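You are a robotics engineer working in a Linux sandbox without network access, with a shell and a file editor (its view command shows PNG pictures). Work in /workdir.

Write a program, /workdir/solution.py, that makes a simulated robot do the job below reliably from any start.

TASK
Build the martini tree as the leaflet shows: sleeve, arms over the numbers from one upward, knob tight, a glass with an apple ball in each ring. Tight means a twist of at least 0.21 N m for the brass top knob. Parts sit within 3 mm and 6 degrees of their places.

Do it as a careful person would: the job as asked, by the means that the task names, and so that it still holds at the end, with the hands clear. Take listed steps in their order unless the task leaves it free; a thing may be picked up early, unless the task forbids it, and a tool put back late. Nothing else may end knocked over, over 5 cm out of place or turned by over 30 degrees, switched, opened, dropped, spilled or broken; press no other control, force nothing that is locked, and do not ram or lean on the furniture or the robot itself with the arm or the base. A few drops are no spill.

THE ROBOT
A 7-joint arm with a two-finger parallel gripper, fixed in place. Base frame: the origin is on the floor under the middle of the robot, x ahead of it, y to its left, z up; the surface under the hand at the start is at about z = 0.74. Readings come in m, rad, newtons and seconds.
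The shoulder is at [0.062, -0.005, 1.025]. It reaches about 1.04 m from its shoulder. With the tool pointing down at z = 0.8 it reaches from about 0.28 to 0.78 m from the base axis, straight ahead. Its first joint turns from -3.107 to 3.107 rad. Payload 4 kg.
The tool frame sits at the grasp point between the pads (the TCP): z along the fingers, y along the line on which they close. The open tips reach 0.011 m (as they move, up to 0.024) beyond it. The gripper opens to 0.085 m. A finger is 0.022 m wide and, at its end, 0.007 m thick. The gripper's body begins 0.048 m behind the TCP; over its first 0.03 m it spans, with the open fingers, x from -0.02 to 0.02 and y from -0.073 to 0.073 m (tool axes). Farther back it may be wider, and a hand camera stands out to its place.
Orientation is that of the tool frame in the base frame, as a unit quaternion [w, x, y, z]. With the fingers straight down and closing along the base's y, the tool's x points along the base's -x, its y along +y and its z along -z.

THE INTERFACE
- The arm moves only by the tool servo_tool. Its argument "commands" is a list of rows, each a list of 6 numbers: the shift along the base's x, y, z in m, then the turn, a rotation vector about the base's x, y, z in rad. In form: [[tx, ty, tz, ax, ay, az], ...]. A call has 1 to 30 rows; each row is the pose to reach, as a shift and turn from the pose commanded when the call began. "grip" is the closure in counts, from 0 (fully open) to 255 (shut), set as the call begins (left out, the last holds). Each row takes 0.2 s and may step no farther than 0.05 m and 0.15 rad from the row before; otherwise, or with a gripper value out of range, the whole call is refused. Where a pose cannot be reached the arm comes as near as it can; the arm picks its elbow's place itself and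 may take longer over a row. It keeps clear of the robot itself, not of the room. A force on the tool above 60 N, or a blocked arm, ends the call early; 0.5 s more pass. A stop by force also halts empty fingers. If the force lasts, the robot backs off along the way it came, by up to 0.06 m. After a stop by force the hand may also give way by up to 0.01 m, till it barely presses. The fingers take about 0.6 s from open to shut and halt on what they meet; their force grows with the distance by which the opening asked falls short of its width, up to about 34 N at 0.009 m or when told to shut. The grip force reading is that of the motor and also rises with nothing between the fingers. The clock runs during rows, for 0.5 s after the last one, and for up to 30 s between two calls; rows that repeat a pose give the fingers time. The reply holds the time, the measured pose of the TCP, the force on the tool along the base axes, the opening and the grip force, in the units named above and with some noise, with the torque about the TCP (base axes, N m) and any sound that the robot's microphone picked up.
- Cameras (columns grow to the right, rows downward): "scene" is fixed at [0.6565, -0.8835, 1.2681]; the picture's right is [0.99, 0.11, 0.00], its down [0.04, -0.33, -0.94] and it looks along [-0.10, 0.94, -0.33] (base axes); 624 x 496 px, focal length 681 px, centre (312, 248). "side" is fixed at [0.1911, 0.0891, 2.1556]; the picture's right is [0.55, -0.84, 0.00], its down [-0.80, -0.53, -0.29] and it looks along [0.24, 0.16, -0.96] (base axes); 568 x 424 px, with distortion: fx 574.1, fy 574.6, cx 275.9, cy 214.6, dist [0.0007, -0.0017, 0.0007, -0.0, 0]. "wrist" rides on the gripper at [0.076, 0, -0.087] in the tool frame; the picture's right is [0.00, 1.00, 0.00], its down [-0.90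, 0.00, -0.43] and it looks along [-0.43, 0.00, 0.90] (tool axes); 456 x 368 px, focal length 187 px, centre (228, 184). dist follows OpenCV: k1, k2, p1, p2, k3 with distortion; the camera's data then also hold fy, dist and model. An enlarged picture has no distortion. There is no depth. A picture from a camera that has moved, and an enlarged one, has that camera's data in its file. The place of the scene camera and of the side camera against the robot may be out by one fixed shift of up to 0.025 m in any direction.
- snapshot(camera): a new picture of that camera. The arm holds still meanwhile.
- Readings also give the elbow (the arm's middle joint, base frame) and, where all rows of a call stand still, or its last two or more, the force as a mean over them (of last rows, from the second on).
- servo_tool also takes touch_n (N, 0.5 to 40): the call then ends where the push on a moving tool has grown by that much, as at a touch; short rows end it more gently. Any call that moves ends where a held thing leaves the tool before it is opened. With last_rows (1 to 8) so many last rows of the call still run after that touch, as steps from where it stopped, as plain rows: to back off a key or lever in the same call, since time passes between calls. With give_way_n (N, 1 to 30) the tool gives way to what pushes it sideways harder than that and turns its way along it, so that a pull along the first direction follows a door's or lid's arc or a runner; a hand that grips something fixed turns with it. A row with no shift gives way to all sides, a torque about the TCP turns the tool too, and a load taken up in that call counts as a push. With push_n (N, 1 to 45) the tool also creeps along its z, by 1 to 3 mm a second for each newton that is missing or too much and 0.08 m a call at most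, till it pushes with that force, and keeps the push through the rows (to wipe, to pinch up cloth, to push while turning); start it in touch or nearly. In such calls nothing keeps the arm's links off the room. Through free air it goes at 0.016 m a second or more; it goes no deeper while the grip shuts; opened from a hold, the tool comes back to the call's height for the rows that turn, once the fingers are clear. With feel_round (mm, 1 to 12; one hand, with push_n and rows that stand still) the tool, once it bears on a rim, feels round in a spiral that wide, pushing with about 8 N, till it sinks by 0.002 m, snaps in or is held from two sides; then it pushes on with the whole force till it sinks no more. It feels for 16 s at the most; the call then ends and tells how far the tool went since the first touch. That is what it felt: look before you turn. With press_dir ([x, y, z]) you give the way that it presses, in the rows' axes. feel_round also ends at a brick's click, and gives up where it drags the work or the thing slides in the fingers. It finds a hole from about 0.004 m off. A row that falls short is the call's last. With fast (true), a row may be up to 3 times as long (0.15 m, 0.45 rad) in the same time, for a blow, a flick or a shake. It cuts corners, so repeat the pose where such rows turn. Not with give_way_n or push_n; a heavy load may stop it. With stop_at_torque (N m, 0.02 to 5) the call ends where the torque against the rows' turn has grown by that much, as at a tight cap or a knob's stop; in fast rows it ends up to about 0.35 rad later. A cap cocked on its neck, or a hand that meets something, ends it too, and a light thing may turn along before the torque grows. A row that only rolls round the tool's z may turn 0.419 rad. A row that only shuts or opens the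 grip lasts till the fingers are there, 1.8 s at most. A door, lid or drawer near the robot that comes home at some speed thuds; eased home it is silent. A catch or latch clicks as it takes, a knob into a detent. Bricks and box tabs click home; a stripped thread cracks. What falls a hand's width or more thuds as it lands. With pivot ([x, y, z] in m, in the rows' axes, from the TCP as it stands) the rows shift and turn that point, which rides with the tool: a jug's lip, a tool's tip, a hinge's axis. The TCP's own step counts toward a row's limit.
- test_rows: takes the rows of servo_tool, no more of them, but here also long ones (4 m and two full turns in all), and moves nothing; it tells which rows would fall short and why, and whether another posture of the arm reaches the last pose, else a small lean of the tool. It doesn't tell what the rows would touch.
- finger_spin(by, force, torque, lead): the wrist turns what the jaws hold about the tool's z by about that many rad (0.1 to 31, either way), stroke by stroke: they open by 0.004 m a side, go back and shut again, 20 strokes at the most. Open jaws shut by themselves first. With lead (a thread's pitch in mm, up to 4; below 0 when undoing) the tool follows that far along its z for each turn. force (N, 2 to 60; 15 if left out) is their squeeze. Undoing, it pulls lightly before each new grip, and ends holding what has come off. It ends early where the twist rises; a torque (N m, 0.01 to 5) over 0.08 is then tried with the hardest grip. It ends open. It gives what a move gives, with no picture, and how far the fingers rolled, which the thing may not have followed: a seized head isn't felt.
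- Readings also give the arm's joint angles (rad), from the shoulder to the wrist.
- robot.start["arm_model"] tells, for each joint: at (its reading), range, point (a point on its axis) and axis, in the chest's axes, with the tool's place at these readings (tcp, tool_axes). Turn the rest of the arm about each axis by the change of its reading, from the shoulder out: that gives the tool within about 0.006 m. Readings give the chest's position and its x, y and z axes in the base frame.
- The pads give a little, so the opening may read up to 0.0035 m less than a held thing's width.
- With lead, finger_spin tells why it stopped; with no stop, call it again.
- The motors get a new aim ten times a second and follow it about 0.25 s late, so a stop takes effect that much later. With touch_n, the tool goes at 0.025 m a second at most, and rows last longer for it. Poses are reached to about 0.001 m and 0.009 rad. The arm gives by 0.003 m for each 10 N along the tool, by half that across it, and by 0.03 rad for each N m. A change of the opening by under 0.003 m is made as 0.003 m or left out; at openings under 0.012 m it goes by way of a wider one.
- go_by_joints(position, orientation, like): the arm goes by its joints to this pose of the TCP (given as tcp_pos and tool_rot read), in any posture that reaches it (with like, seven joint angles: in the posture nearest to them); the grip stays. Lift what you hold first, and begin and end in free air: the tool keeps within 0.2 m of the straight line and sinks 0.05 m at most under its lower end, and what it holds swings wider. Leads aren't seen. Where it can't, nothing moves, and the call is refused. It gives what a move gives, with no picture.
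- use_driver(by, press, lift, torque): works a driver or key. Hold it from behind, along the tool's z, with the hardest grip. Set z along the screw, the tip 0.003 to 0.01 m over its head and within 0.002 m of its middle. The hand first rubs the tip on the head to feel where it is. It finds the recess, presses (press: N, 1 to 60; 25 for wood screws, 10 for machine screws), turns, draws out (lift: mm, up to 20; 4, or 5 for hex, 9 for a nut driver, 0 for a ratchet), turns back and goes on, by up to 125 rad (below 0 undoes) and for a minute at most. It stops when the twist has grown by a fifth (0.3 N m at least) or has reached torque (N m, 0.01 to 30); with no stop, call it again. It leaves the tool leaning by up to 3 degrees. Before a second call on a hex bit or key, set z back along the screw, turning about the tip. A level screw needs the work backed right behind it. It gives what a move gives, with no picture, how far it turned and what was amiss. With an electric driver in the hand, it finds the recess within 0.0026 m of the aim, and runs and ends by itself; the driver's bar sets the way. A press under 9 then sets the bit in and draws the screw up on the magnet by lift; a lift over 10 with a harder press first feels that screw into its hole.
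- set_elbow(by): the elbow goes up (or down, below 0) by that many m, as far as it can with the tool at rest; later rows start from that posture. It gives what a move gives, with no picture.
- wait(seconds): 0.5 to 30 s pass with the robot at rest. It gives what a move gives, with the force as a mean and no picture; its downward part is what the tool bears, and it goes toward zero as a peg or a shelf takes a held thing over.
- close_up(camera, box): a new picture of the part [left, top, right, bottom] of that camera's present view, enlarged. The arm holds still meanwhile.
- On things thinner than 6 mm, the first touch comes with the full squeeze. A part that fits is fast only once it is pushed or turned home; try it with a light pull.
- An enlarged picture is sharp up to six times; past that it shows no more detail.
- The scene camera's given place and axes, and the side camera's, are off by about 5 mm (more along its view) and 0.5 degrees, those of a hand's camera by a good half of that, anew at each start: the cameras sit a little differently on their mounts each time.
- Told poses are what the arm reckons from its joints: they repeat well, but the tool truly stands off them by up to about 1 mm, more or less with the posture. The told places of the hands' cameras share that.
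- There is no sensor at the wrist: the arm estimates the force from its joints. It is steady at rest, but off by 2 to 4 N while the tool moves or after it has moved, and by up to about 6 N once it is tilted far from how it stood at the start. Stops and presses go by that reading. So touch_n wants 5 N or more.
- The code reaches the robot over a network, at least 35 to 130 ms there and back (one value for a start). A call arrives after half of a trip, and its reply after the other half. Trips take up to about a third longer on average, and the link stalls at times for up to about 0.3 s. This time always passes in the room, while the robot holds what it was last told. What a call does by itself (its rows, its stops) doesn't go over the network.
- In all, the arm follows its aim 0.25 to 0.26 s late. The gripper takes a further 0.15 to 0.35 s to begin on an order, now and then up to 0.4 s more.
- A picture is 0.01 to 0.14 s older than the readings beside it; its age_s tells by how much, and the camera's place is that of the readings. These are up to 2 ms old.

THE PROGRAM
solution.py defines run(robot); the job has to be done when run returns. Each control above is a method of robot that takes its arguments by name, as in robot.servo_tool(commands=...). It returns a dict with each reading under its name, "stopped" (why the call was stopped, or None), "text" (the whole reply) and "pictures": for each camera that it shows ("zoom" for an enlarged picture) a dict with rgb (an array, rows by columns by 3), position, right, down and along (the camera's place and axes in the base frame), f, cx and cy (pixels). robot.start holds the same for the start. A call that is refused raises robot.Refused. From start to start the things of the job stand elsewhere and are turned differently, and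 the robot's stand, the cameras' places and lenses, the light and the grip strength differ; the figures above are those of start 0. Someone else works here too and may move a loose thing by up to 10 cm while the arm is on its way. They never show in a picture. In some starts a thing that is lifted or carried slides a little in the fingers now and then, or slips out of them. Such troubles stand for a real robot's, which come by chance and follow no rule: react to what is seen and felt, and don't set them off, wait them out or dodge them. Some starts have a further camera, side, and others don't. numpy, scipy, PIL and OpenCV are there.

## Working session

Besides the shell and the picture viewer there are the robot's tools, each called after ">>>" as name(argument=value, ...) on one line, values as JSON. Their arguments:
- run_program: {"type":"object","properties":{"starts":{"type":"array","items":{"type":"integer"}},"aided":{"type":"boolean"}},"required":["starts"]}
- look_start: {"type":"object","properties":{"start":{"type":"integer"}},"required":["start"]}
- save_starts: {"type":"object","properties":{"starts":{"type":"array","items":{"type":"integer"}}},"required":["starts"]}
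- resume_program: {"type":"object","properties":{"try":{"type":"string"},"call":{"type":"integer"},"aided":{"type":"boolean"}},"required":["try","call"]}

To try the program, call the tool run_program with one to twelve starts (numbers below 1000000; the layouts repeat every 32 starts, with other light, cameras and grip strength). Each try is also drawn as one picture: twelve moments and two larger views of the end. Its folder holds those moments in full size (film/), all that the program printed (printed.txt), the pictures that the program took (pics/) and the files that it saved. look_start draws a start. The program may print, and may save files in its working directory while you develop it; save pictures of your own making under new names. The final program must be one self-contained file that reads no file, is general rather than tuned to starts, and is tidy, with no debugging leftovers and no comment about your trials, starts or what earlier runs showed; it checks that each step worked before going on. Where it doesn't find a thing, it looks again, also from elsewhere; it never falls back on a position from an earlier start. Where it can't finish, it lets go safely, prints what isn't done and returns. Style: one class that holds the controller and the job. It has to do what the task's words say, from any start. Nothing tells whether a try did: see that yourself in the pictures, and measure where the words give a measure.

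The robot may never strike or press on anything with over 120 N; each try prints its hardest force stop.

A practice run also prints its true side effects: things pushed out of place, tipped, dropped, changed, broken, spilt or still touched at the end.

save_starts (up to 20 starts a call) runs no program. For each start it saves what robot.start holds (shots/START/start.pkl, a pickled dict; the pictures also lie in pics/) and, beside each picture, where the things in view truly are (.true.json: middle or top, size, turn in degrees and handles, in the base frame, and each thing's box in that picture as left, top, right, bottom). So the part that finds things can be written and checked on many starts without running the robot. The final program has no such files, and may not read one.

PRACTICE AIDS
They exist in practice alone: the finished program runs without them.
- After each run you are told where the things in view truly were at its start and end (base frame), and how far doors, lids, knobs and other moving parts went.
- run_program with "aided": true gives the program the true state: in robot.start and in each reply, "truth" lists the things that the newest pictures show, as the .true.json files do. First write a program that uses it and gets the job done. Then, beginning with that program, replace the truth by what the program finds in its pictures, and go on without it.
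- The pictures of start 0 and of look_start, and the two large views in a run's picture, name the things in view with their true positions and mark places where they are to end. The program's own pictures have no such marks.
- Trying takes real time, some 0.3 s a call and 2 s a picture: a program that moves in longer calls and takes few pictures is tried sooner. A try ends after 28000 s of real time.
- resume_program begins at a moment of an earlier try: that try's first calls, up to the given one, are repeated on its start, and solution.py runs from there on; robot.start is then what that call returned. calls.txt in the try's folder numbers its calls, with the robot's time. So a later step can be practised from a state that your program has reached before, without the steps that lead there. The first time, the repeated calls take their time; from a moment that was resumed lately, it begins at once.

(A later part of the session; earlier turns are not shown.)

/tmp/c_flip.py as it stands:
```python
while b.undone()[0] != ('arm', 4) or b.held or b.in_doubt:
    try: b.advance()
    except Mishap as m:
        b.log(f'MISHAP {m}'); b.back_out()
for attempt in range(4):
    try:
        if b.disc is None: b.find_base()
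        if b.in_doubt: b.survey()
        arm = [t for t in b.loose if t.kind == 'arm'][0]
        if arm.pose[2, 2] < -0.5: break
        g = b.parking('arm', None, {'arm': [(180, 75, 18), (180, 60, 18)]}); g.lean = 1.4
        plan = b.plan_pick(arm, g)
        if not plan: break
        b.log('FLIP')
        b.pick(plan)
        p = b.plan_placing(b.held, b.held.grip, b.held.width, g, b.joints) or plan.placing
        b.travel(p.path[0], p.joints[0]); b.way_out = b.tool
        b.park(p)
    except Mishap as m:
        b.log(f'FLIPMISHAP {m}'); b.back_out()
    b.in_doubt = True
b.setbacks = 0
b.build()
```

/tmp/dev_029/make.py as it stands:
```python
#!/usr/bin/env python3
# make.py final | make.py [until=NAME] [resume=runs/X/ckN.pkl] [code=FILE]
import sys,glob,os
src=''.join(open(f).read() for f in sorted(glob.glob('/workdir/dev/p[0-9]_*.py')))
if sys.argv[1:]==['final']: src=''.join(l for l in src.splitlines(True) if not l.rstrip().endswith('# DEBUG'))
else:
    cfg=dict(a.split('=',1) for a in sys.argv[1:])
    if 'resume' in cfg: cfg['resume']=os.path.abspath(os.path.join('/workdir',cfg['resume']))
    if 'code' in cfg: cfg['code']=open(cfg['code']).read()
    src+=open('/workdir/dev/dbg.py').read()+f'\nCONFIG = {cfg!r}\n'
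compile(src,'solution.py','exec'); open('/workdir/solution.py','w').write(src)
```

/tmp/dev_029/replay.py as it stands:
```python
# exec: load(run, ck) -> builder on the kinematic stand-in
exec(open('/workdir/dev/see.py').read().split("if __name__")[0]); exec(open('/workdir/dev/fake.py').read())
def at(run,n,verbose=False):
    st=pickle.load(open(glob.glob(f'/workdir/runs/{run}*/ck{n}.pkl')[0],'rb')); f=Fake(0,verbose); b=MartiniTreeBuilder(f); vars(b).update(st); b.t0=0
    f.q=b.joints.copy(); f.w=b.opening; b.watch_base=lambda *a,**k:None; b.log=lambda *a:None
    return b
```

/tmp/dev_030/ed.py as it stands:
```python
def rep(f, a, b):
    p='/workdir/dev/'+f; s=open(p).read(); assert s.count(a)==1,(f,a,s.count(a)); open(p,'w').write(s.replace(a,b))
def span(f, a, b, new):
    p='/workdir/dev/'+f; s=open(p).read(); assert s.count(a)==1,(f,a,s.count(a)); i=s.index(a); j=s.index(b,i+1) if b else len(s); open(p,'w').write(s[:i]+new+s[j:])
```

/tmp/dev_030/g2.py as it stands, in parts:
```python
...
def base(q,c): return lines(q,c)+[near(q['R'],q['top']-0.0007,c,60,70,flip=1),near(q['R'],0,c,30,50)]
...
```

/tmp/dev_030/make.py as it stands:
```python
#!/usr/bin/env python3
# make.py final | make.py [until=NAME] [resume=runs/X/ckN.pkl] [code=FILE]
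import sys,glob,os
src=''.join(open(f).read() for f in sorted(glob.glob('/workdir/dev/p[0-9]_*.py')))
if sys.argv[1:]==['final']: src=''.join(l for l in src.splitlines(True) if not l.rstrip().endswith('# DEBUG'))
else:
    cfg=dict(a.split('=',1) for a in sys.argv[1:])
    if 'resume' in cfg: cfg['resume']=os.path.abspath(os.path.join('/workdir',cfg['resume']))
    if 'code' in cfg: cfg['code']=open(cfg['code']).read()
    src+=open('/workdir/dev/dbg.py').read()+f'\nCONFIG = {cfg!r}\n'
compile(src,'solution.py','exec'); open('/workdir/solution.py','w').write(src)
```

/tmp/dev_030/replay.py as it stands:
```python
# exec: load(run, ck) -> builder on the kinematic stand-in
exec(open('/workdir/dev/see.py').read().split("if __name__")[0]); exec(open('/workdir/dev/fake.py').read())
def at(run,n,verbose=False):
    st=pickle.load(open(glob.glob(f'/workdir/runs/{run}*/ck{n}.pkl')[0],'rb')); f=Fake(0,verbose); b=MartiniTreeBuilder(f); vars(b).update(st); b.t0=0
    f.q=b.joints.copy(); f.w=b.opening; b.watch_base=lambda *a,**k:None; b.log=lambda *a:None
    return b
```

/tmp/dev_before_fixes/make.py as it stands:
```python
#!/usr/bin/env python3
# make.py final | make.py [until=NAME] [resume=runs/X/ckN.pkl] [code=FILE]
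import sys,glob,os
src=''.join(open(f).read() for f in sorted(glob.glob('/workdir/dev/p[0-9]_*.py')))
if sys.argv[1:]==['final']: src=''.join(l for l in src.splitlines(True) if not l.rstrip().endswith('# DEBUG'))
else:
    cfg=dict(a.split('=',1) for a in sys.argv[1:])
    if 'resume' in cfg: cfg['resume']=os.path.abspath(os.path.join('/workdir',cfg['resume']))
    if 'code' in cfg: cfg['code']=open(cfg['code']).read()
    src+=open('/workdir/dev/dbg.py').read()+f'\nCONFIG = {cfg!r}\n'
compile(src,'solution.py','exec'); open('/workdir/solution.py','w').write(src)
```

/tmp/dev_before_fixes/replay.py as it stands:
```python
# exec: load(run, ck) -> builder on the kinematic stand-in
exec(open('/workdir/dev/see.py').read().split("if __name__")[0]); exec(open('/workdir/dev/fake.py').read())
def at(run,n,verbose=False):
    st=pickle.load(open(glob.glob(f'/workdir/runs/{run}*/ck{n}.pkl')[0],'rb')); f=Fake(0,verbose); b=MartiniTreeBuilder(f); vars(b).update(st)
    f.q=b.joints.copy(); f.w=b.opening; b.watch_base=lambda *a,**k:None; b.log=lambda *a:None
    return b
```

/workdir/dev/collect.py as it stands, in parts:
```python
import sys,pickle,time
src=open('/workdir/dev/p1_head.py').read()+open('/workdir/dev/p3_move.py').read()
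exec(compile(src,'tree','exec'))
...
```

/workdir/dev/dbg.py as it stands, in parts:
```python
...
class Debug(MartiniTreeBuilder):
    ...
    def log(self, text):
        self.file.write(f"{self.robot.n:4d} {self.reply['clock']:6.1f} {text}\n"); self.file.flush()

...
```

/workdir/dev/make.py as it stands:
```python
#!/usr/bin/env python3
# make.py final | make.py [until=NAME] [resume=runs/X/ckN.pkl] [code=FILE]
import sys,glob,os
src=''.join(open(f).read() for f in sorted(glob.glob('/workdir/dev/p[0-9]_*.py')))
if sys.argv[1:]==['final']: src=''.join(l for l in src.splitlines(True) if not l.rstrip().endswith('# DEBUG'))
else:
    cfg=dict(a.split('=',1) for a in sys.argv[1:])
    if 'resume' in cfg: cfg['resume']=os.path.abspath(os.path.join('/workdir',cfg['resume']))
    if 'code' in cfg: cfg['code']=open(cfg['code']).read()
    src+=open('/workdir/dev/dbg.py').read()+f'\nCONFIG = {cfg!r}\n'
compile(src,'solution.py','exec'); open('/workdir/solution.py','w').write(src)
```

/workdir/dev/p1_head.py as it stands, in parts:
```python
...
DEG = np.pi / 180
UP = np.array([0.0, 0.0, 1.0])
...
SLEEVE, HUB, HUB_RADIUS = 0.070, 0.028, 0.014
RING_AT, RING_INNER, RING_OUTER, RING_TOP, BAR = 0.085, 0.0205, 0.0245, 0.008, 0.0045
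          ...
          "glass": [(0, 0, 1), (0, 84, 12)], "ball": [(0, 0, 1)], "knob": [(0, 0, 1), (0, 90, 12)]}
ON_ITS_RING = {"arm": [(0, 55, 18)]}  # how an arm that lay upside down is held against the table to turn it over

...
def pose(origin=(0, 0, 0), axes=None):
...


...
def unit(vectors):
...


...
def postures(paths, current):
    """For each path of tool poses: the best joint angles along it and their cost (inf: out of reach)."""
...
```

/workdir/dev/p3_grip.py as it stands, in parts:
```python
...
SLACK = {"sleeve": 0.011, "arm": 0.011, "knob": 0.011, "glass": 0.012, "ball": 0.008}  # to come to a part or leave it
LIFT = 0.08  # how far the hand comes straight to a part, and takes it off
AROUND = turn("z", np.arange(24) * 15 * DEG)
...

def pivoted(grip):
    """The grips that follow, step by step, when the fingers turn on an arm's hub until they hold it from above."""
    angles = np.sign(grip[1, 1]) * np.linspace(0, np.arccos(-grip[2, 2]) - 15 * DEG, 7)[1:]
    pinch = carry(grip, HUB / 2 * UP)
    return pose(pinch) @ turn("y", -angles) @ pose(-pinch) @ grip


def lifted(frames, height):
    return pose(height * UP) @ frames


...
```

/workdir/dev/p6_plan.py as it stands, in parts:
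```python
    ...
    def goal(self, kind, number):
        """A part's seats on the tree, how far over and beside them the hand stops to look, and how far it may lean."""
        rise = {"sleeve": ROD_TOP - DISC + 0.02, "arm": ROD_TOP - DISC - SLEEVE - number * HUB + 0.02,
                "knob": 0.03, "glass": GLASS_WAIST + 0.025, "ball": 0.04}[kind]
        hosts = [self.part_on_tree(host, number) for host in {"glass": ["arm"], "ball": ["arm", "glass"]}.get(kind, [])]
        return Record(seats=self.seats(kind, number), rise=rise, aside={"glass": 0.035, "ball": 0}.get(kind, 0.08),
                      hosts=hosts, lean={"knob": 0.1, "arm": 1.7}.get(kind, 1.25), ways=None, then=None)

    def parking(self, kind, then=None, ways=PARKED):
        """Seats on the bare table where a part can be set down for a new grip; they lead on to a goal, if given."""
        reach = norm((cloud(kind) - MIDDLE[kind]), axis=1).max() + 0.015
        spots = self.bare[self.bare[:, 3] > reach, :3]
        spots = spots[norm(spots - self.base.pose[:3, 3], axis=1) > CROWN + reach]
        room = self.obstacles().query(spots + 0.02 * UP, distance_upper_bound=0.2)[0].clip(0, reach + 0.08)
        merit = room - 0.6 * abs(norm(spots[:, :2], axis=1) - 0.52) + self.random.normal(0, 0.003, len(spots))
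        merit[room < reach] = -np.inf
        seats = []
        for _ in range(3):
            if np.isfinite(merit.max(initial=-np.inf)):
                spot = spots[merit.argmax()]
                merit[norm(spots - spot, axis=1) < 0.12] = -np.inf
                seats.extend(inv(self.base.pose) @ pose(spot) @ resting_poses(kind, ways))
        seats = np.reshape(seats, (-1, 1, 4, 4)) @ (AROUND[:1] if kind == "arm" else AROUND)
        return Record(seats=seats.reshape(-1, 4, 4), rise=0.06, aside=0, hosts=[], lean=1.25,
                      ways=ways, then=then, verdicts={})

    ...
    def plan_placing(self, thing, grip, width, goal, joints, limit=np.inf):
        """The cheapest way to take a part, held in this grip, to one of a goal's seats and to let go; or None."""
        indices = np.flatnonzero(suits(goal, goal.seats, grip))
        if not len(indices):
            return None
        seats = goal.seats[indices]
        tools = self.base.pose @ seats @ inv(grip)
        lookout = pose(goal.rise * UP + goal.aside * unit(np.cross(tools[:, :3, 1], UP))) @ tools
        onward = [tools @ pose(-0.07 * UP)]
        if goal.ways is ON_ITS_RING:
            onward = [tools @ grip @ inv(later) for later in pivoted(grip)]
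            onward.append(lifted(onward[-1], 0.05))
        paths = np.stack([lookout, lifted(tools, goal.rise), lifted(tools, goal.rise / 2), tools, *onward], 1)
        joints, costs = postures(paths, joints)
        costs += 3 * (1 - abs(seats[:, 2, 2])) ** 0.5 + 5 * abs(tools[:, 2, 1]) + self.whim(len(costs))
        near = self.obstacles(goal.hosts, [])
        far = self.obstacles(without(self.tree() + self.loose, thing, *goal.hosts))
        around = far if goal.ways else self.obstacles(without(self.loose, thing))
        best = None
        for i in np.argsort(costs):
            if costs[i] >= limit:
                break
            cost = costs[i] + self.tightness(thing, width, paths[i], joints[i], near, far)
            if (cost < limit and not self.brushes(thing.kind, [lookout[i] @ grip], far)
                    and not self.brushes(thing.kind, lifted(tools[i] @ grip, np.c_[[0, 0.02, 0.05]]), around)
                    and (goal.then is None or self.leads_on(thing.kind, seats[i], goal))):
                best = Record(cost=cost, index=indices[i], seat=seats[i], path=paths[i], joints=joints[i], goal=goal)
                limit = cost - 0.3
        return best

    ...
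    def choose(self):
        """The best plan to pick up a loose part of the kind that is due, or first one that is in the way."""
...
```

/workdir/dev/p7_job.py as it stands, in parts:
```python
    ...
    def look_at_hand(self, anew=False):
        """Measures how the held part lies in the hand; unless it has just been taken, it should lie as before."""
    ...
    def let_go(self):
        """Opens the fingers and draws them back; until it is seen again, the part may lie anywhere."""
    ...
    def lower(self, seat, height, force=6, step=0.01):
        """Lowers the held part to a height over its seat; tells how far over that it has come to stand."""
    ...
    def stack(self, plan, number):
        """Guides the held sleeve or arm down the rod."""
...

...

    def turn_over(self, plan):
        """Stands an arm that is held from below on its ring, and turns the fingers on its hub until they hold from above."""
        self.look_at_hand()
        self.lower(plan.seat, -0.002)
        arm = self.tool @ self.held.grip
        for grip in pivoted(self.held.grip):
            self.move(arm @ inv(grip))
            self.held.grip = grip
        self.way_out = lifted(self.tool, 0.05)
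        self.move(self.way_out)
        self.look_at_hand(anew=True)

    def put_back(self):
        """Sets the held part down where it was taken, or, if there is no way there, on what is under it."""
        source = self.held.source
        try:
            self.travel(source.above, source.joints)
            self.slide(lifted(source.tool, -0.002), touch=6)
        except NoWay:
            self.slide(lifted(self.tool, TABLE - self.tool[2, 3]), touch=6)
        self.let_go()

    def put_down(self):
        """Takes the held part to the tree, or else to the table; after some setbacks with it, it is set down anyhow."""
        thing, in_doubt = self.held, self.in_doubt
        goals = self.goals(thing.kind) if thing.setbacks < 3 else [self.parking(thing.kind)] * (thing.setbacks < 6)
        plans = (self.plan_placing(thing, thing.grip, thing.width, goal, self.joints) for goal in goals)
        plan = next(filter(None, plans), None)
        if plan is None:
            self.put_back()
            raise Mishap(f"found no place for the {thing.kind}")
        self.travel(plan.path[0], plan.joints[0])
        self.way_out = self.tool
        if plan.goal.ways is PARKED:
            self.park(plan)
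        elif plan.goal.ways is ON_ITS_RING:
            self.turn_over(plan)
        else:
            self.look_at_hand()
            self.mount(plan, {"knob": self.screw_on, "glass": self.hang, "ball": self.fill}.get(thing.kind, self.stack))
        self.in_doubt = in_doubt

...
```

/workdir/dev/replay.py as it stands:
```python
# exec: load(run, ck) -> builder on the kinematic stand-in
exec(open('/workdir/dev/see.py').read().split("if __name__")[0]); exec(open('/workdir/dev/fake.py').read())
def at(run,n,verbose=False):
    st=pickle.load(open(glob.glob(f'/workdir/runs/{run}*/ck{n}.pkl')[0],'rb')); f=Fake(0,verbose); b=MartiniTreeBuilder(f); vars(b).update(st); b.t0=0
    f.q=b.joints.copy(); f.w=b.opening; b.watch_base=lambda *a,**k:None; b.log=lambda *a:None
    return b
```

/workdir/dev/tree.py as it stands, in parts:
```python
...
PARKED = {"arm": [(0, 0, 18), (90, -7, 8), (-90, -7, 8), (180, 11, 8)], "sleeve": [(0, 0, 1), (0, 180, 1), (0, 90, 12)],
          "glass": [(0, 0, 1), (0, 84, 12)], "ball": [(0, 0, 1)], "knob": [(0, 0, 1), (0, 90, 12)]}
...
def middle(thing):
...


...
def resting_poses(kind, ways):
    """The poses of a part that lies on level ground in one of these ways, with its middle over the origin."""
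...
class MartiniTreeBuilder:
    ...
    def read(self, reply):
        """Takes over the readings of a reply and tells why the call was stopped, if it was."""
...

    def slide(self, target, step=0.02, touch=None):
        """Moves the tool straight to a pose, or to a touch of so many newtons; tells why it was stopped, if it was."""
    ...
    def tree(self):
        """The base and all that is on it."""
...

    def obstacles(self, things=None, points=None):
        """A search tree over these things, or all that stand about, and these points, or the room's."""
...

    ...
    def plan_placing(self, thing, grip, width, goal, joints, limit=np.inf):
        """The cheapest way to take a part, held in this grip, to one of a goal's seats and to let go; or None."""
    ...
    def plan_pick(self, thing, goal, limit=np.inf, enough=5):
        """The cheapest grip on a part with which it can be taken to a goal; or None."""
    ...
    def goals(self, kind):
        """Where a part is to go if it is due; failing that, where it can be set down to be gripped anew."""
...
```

View /workdir/dev/t.png

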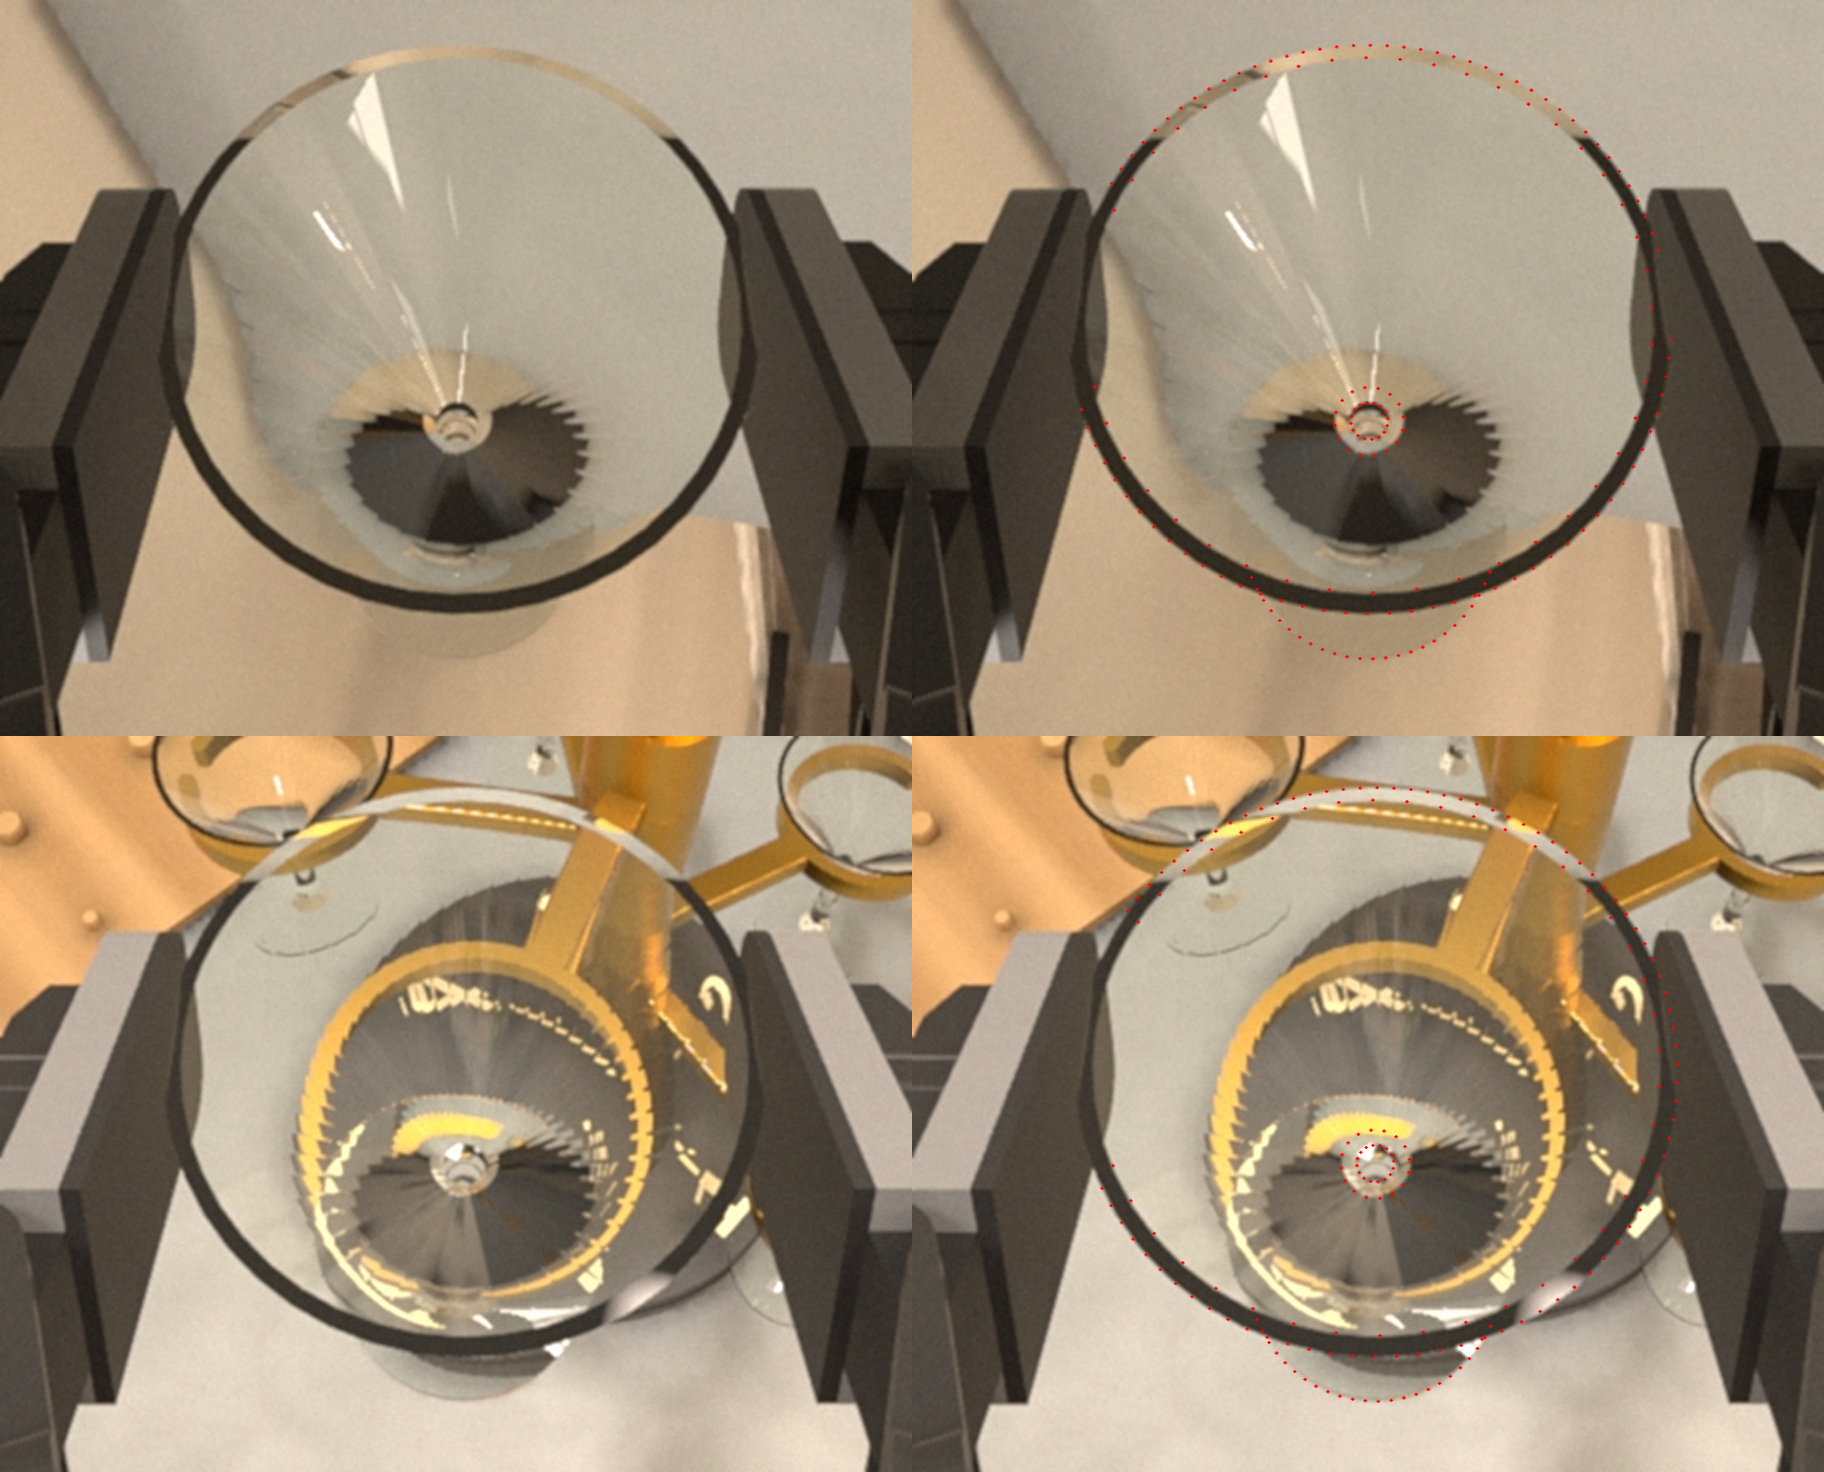

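```bash
cd /workdir; export OMP_NUM_THREADS=1; cat dev/ed.py; cp -r dev /tmp/dev_bak_0800; cat > /tmp/e9.py <<'E'
exec(open('/workdir/dev/ed.py').read())
rep('p1_head.py','''ON_ITS_RING = {"arm": [(0, 55, 18)]}  # how an arm that lay upside down is held against the table to turn it over''',
 '''ON_ITS_RING = {"arm": [(0, 58, 18), (0, 72, 18)]}  # how an arm that lay upside down is stood on the table to turn it over''')
span('p3_grip.py','def pivoted(grip):','def lifted(','''def swinging_down(frames):
    """For arms that stand on their rings: the shifts of the hub, step by step, as it swings down round the ring's tip."""
    spokes = frames[:, :3, :3] @ (-RING_AT - RING_OUTER, 0, HUB / 2)
    angles = np.linspace(np.arcsin(unit(spokes)[:, 2:]), 14 * DEG, 5)
    return pose(norm(spokes[0]) * (np.cos(angles) * unit(spokes * (1, 1, 0)) + np.sin(angles) * UP) - spokes)


''')
span('p6_plan.py','        lookout = pose(goal.rise','        joints, costs = postures(paths, joints)\n        costs += 3','''        backward = unit(np.cross(tools[:, :3, 1], UP)) - tools[:, :3, 2] * (1, 1, 0)
        lookout = pose(goal.rise * UP + goal.aside * backward) @ tools
        setting = swinging_down(self.base.pose @ seats) @ tools if goal.ways is ON_ITS_RING else [tools]
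        paths = np.stack([lookout, lifted(tools, goal.rise), lifted(tools, goal.rise / 2), *setting,
                          setting[-1] @ pose(-0.07 * UP)], 1)
''')
rep('p6_plan.py','''aside={"glass": 0.035, "ball": 0}.get(kind, 0.08),''','''aside=ASIDE[kind],''')
rep('p3_grip.py','''LIFT = 0.08 ''','''ASIDE = {"sleeve": 0.045, "arm": 0.048, "knob": 0.08, "glass": 0.06, "ball": 0}  # to look past a held part at its seat
LIFT = 0.08 ''')
span('p7_job.py','    def turn_over(self, plan):','    def put_back(self):','''    def turn_over(self, plan):
        """Stands an arm that is held from below on its ring, and lays it flat while its hub turns between the fingers."""
        self.look_at_hand()
        self.lower(plan.seat, -0.001)
        for tool in swinging_down(self.base.pose @ plan.seat[None])[1:, 0] @ self.tool:
            self.slide(tool, 0.008, touch=20)
        self.let_go()

''')
rep('p7_job.py','''            self.turn_over(plan)
''','''            self.turn_over(plan)
            in_doubt = True
''')
E
python /tmp/e9.py; python dev/make.py; dev/lg 038_start16 540 600 200 | grep -v " sv \|go_by\|WATCH"; dev/lg 038_start31 470 620 200 | grep "PICK\|MISHAP\|CHECK\|STOCK"
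```

```text
def rep(f, a, b):
    p='/workdir/dev/'+f; s=open(p).read(); assert s.count(a)==1,(f,a,s.count(a)); open(p,'w').write(s.replace(a,b))
def span(f, a, b, new):
    p='/workdir/dev/'+f; s=open(p).read(); assert s.count(a)==1,(f,a,s.count(a)); i=s.index(a); j=s.index(b,i+1) if b else len(s); open(p,'w').write(s[:i]+new+s[j:])
 562 895.1 STOCK 12 g0.74[ 499. -383. 798.]<0 g0.73[ 416. -290. 798.]<0 g0.72[ 501. -292. 798.]<0 g0.65[ 579. -338. 798.]<1 g0.63[ 681. -421. 791.]<1 b0.89[ 374. -387. 759.]<4 b0.87[ 309. -251. 750.]<
 562 895.1 CHECKPOINT ck562 STEP arm 4 
 562 895.1 PICK arm at [388.5 361.6 750.2] cost 9.4 lean 120 to turn
 572 932.9 SEE 67 arm 0.85 d[-0.9 -0.5 2. ] r[ 0.3 -0.3 -0.1] at[422.4 332.9 769.9] tilt 168.1
 575 936.5 SEE 68 arm 0.85 d[ 0. -0.7 0. ] r[-0. -0.1 -0.4] at[422.4 332.2 769.9] tilt 168.0
 579 942.5 SEE 69 arm(held) 0.69 d[-1.5 -0.1 0. ] r[ 1.1 -1.1 -5. ] at[417.1 329.5 848.9] tilt 167.8
 579 942.5 CHECKPOINT ck579 STEP arm 4 held arm
 583 946.2 SEE 70 arm(held) 0.66 d[ 0.4 -0.2 0. ] r[-0. 0.1 -0.3] at[402. 342.5 830.3] tilt 169.3
 587 953.1 SEE 71 arm 0.81 d[-0.8 -0. 0.1] r[-0.5 -0.9 4.8] at[401.3 342.4 769.7] tilt 168.0
 587 953.1 CHECKPOINT ck587 STEP arm 4 
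 587 953.1 PICK arm at [367. 371.2 752. ] cost 9.4 lean 120 to turn
 594 957.5 SEE 72 arm 0.85 d[0.1 0.4 0.2] r[ 0.1 -0. -0.1] at[401.4 342.8 769.9] tilt 168.0
 597 961.2 SEE 73 arm 0.87 d[-0.1 -0.3 0.1] r[-0. -0. -0.2] at[401.3 342.5 770. ] tilt 168.0
 483 718.4 STOCK 12 g0.69[596. 127. 798.]<0 g0.66[720. 124. 798.]<1 g0.66[716. 248. 798.]<0 g0.65[656. 187. 798.]<0 g0.63[849. 156. 790.]<1 b0.81[577. 43. 758.]<10 b0.77[519. 45. 750.]<5 b0.75[593. 1.
 483 718.4 CHECKPOINT ck483 STEP arm 4 
 483 718.4 PICK arm at [234.1 718.3 750.4] cost 5.2 lean 144 to park
 498 766.0 CHECKPOINT ck498 STEP arm 4 held arm
 506 781.3 CHECKPOINT ck506 STEP arm 4 
 506 781.3 PICK arm at [181.2 666.6 751.8] cost 5.2 lean 156 to park
 520 814.2 CHECKPOINT ck520 STEP arm 4 held arm
 528 830.3 CHECKPOINT ck528 STEP arm 4 
 528 830.3 PICK arm at [101.6 576.8 751.4] cost 6.2 lean 180 to park
 542 863.0 CHECKPOINT ck542 STEP arm 4 held arm
 551 881.4 CHECKPOINT ck551 STEP arm 4 
 551 881.4 PICK arm at [ 742.7 -124. 751.9] cost 6.0 lean 144 to park
 565 915.0 CHECKPOINT ck565 STEP arm 4 held arm
 578 940.6 CHECKPOINT ck578 STEP arm 4 
 578 940.6 PICK arm at [182.4 666. 751.8] cost 6.3 lean -132 to park
 592 976.0 CHECKPOINT ck592 STEP arm 4 held arm
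 600 985.8 CHECKPOINT ck600 STEP arm 4 
 600 985.8 PICK arm at [183.1 666.2 752.1] cost 6.3 lean 156 to park
 615 1022.5 CHECKPOINT ck615 STEP arm 4 held arm
```

```bash
cd /workdir; export OMP_NUM_THREADS=1; cat > dev/t_a.py <<'E'
exec(open('/workdir/dev/replay.py').read())
import time
np.set_printoptions(precision=2,suppress=True,linewidth=200)
def name(goal): return 'seat' if not goal.ways else ('ring' if goal.ways is ON_ITS_RING else 'park')+('>'+name(goal.then) if goal.then else '')
for run,ck in (('038_start16',562),('038_start16',579),('038_start16',587),('038_start31',483),('038_start31',506),('038_start31',528),('038_start31',551),('038_start31',578)):
    b=at(run,ck); t=time.time()
    if b.held:
        for goal in b.goals('arm'):
            p=b.plan_placing(b.held,b.held.grip,b.held.width,goal,b.joints); print(run,ck,'held',name(goal),p and round(p.cost,1),round(time.time()-t))
            if p: break
        continue
    arm=[x for x in b.loose if x.kind=='arm'][0]
    for goal in b.goals('arm'):
        p=b.plan_pick(arm,goal)
        if p: g=inv(p.path[-1])@p.thing.pose
        print(run,ck,middle(arm),name(goal),p and (round(p.cost,1),round(np.degrees(np.arctan2(g[0,2],-g[2,2]))),np.degrees(np.arccos(-p.path[-1][2,2])).round(),np.degrees(np.arccos(-p.placing.path[3][2,2])).round(),np.degrees(np.arccos(p.placing.seat[2,2])).round()),round(time.time()-t))
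        if p: break
E
timeout 550 python dev/t_a.py
```

```text
038_start16 562 [0.39 0.36 0.75] seat None 0
038_start16 562 [0.39 0.36 0.75] ring (np.float64(7.5), -108, np.float64(60.0), np.float64(50.0), np.float64(58.0)) 1
038_start16 579 held seat None 0
038_start16 579 held ring 3.0 0
038_start16 587 [0.37 0.37 0.75] seat None 0
038_start16 587 [0.37 0.37 0.75] ring (np.float64(7.3), -108, np.float64(60.0), np.float64(50.0), np.float64(58.0)) 1
038_start31 483 [0.23 0.72 0.75] seat None 0
038_start31 483 [0.23 0.72 0.75] ring (np.float64(7.6), 120, np.float64(48.0), np.float64(62.0), np.float64(58.0)) 1
038_start31 506 [0.18 0.67 0.75] seat None 0
038_start31 506 [0.18 0.67 0.75] ring (np.float64(7.5), 120, np.float64(48.0), np.float64(62.0), np.float64(58.0)) 1
038_start31 528 [0.1  0.58 0.75] seat None 0
038_start31 528 [0.1  0.58 0.75] ring (np.float64(9.8), 120, np.float64(48.0), np.float64(48.0), np.float64(72.0)) 1
038_start31 551 [ 0.74 -0.12  0.75] seat None 0
038_start31 551 [ 0.74 -0.12  0.75] ring None 0
038_start31 551 [ 0.74 -0.12  0.75] park>seat None 5
038_start31 551 [ 0.74 -0.12  0.75] park>ring (np.float64(5.9), -168, np.float64(24.0), np.float64(23.0), np.float64(169.0)) 6
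038_start31 578 [0.18 0.67 0.75] seat None 0
038_start31 578 [0.18 0.67 0.75] ring None 0
038_start31 578 [0.18 0.67 0.75] park>seat None 6
038_start31 578 [0.18 0.67 0.75] park>ring (np.float64(6.0), 180, np.float64(12.0), np.float64(11.0), np.float64(169.0)) 7
```

```bash
cd /workdir; export OMP_NUM_THREADS=1; cat > /tmp/e10.py <<'E'
exec(open('/workdir/dev/ed.py').read())
rep('p6_plan.py','''        room = self.obstacles().query(spots''','''        others = self.obstacles(self.tree() + [thing for thing in self.loose if thing.kind != kind])
        room = others.query(spots''')
E
python /tmp/e10.py; python dev/make.py; cat > dev/t_a.py <<'E'
exec(open('/workdir/dev/replay.py').read())
import time
np.set_printoptions(precision=2,suppress=True,linewidth=200)
def name(goal): return 'seat' if not goal.ways else ('ring' if goal.ways is ON_ITS_RING else 'park')+('>'+name(goal.then) if goal.then else '')
rng=np.random.default_rng(int(sys.argv[1]))
for run,ck in (('038_start16',562),('038_start31',483),('038_start2',0),('038_start11',0)):
    if not ck:
        cks=[l for l in open(f'/workdir/runs/{run}/log.txt') if 'CHECKPOINT' in l and 'STEP arm 4' in l and 'held' not in l]; ck=int(cks[0].split()[0])
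    b=at(run,ck)
    arm=[x for x in b.loose if x.kind=='arm'][0]
    for trial in range(5):
        spots=b.bare[b.bare[:,3]>0.07,:3]; spots=spots[(norm(spots[:,:2],axis=1)<0.8)&(norm(spots-b.base.pose[:3,3],axis=1)<0.45)&(norm(spots-b.base.pose[:3,3],axis=1)>0.15)]
        spot=spots[rng.integers(len(spots))]
        arm.pose=pose(spot)@resting_poses('arm',{'arm':[(180,11,60)]})[rng.integers(60)]
        t=time.time(); seq=[]
        for n in range(4):
            b.setbacks=0
            try: p=b.choose()
            except Mishap as m: seq.append(str(m)); break
            seq.append(name(p.placing.goal)+f' {p.cost:.1f}')
            if p.placing.goal.ways is not PARKED or p.thing is not arm: break
            arm.pose=b.base.pose@p.placing.seat
        print(run,spot,seq,round(time.time()-t),flush=True)
E
(timeout 550 python dev/t_a.py 1 > /tmp/o1 2>&1 &) ; timeout 550 python dev/t_a.py 2; sleep 20; cat /tmp/o1
```

```text
038_start16 [0.51 0.38 0.74] ['ring 7.6'] 1
038_start16 [ 0.62 -0.16  0.74] ['park>seat 4.4', 'seat 8.8'] 2
038_start16 [0.68 0.34 0.74] ['park>seat 5.8', 'seat 8.9'] 2
038_start16 [0.32 0.36 0.74] ['ring 10.4'] 0
038_start16 [ 0.32 -0.01  0.74] ['park>seat 7.7', 'seat 8.8'] 2
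038_start31 [0.34 0.26 0.74] ['ring 13.6'] 0
038_start31 [0.36 0.3  0.74] ['ring 11.9'] 0
038_start31 [0.36 0.27 0.74] ['park>ring 5.2', 'ring 9.3'] 7
038_start31 [0.45 0.15 0.74] ['ring 8.1'] 1
038_start31 [ 0.75 -0.06  0.74] ['park>ring 5.3', 'ring 10.1'] 8
038_start2 [0.35 0.2  0.74] ['park>ring 11.0', 'ring 8.7'] 6
038_start2 [0.35 0.19 0.74] ['park>ring 6.1', 'ring 7.5'] 6
038_start2 [0.19 0.6  0.74] ['ring 11.0'] 0
038_start2 [0.18 0.58 0.74] ['park 11.9', 'park>ring 5.3', 'ring 10.7'] 10
038_start2 [0.25 0.64 0.74] ['park 2.8'] 4
038_start11 [ 0.79 -0.02  0.74] ['park>ring 5.3', 'ring 9.7'] 7
038_start11 [0.41 0.3  0.74] ['ring 9.2'] 1
038_start11 [0.4  0.29 0.74] ['ring 10.5'] 0
038_start11 [0.47 0.21 0.74] ['park>ring 5.8', 'ring 7.6'] 7
038_start11 [ 0.75 -0.06  0.74] ['park>ring 4.2', 'ring 9.4'] 7
038_start16 [0.37 0.36 0.74] ['ring 8.8'] 1
038_start16 [0.63 0.37 0.74] ['ring 9.0'] 1
038_start16 [ 0.33 -0.17  0.74] ['ring 8.0'] 1
038_start16 [0.48 0.38 0.74] ['park>seat 4.6', 'seat 8.8'] 1
038_start16 [ 0.34 -0.08  0.74] ['ring 9.5'] 1
038_start31 [0.35 0.27 0.74] ['ring 12.0'] 0
038_start31 [ 0.74 -0.04  0.74] ['ring 11.4'] 0
038_start31 [ 0.76 -0.05  0.74] ['park>ring 5.1', 'ring 9.7'] 7
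038_start31 [0.42 0.18 0.74] ['found no arm that can be gripped'] 11
038_start31 [ 0.73 -0.08  0.74] ['ring 8.7'] 2
038_start2 [0.23 0.62 0.74] ['found no arm that can be gripped'] 4
038_start2 [0.21 0.62 0.74] ['park 3.3'] 4
038_start2 [0.21 0.61 0.74] ['ring 11.5'] 0
038_start2 [0.15 0.53 0.74] ['park>ring 6.3', 'ring 7.5'] 9
038_start2 [0.38 0.15 0.74] ['ring 8.0'] 2
038_start11 [ 0.79 -0.05  0.74] ['park>ring 5.5', 'ring 9.7'] 8
038_start11 [0.42 0.31 0.74] ['park>ring 4.4', 'ring 9.9'] 10
038_start11 [0.47 0.21 0.74] ['park>ring 6.4', 'ring 7.6'] 8
038_start11 [0.42 0.29 0.74] ['ring 9.2'] 1
038_start11 [0.46 0.23 0.74] ['ring 7.5'] 1
```

```bash
cd /workdir; export OMP_NUM_THREADS=1
python dev/make.py code=/tmp/c_flip.py until="knob 0"; grep -n "^CONFIG" solution.py | cut -c1-200
```

```text
1980:CONFIG = {'code': "while b.undone()[0] != ('arm', 4) or b.held or b.in_doubt:\n    try: b.advance()\n    except Mishap as m:\n        b.log(f'MISHAP {m}'); b.back_out()\nfor attempt in range(4):\
```

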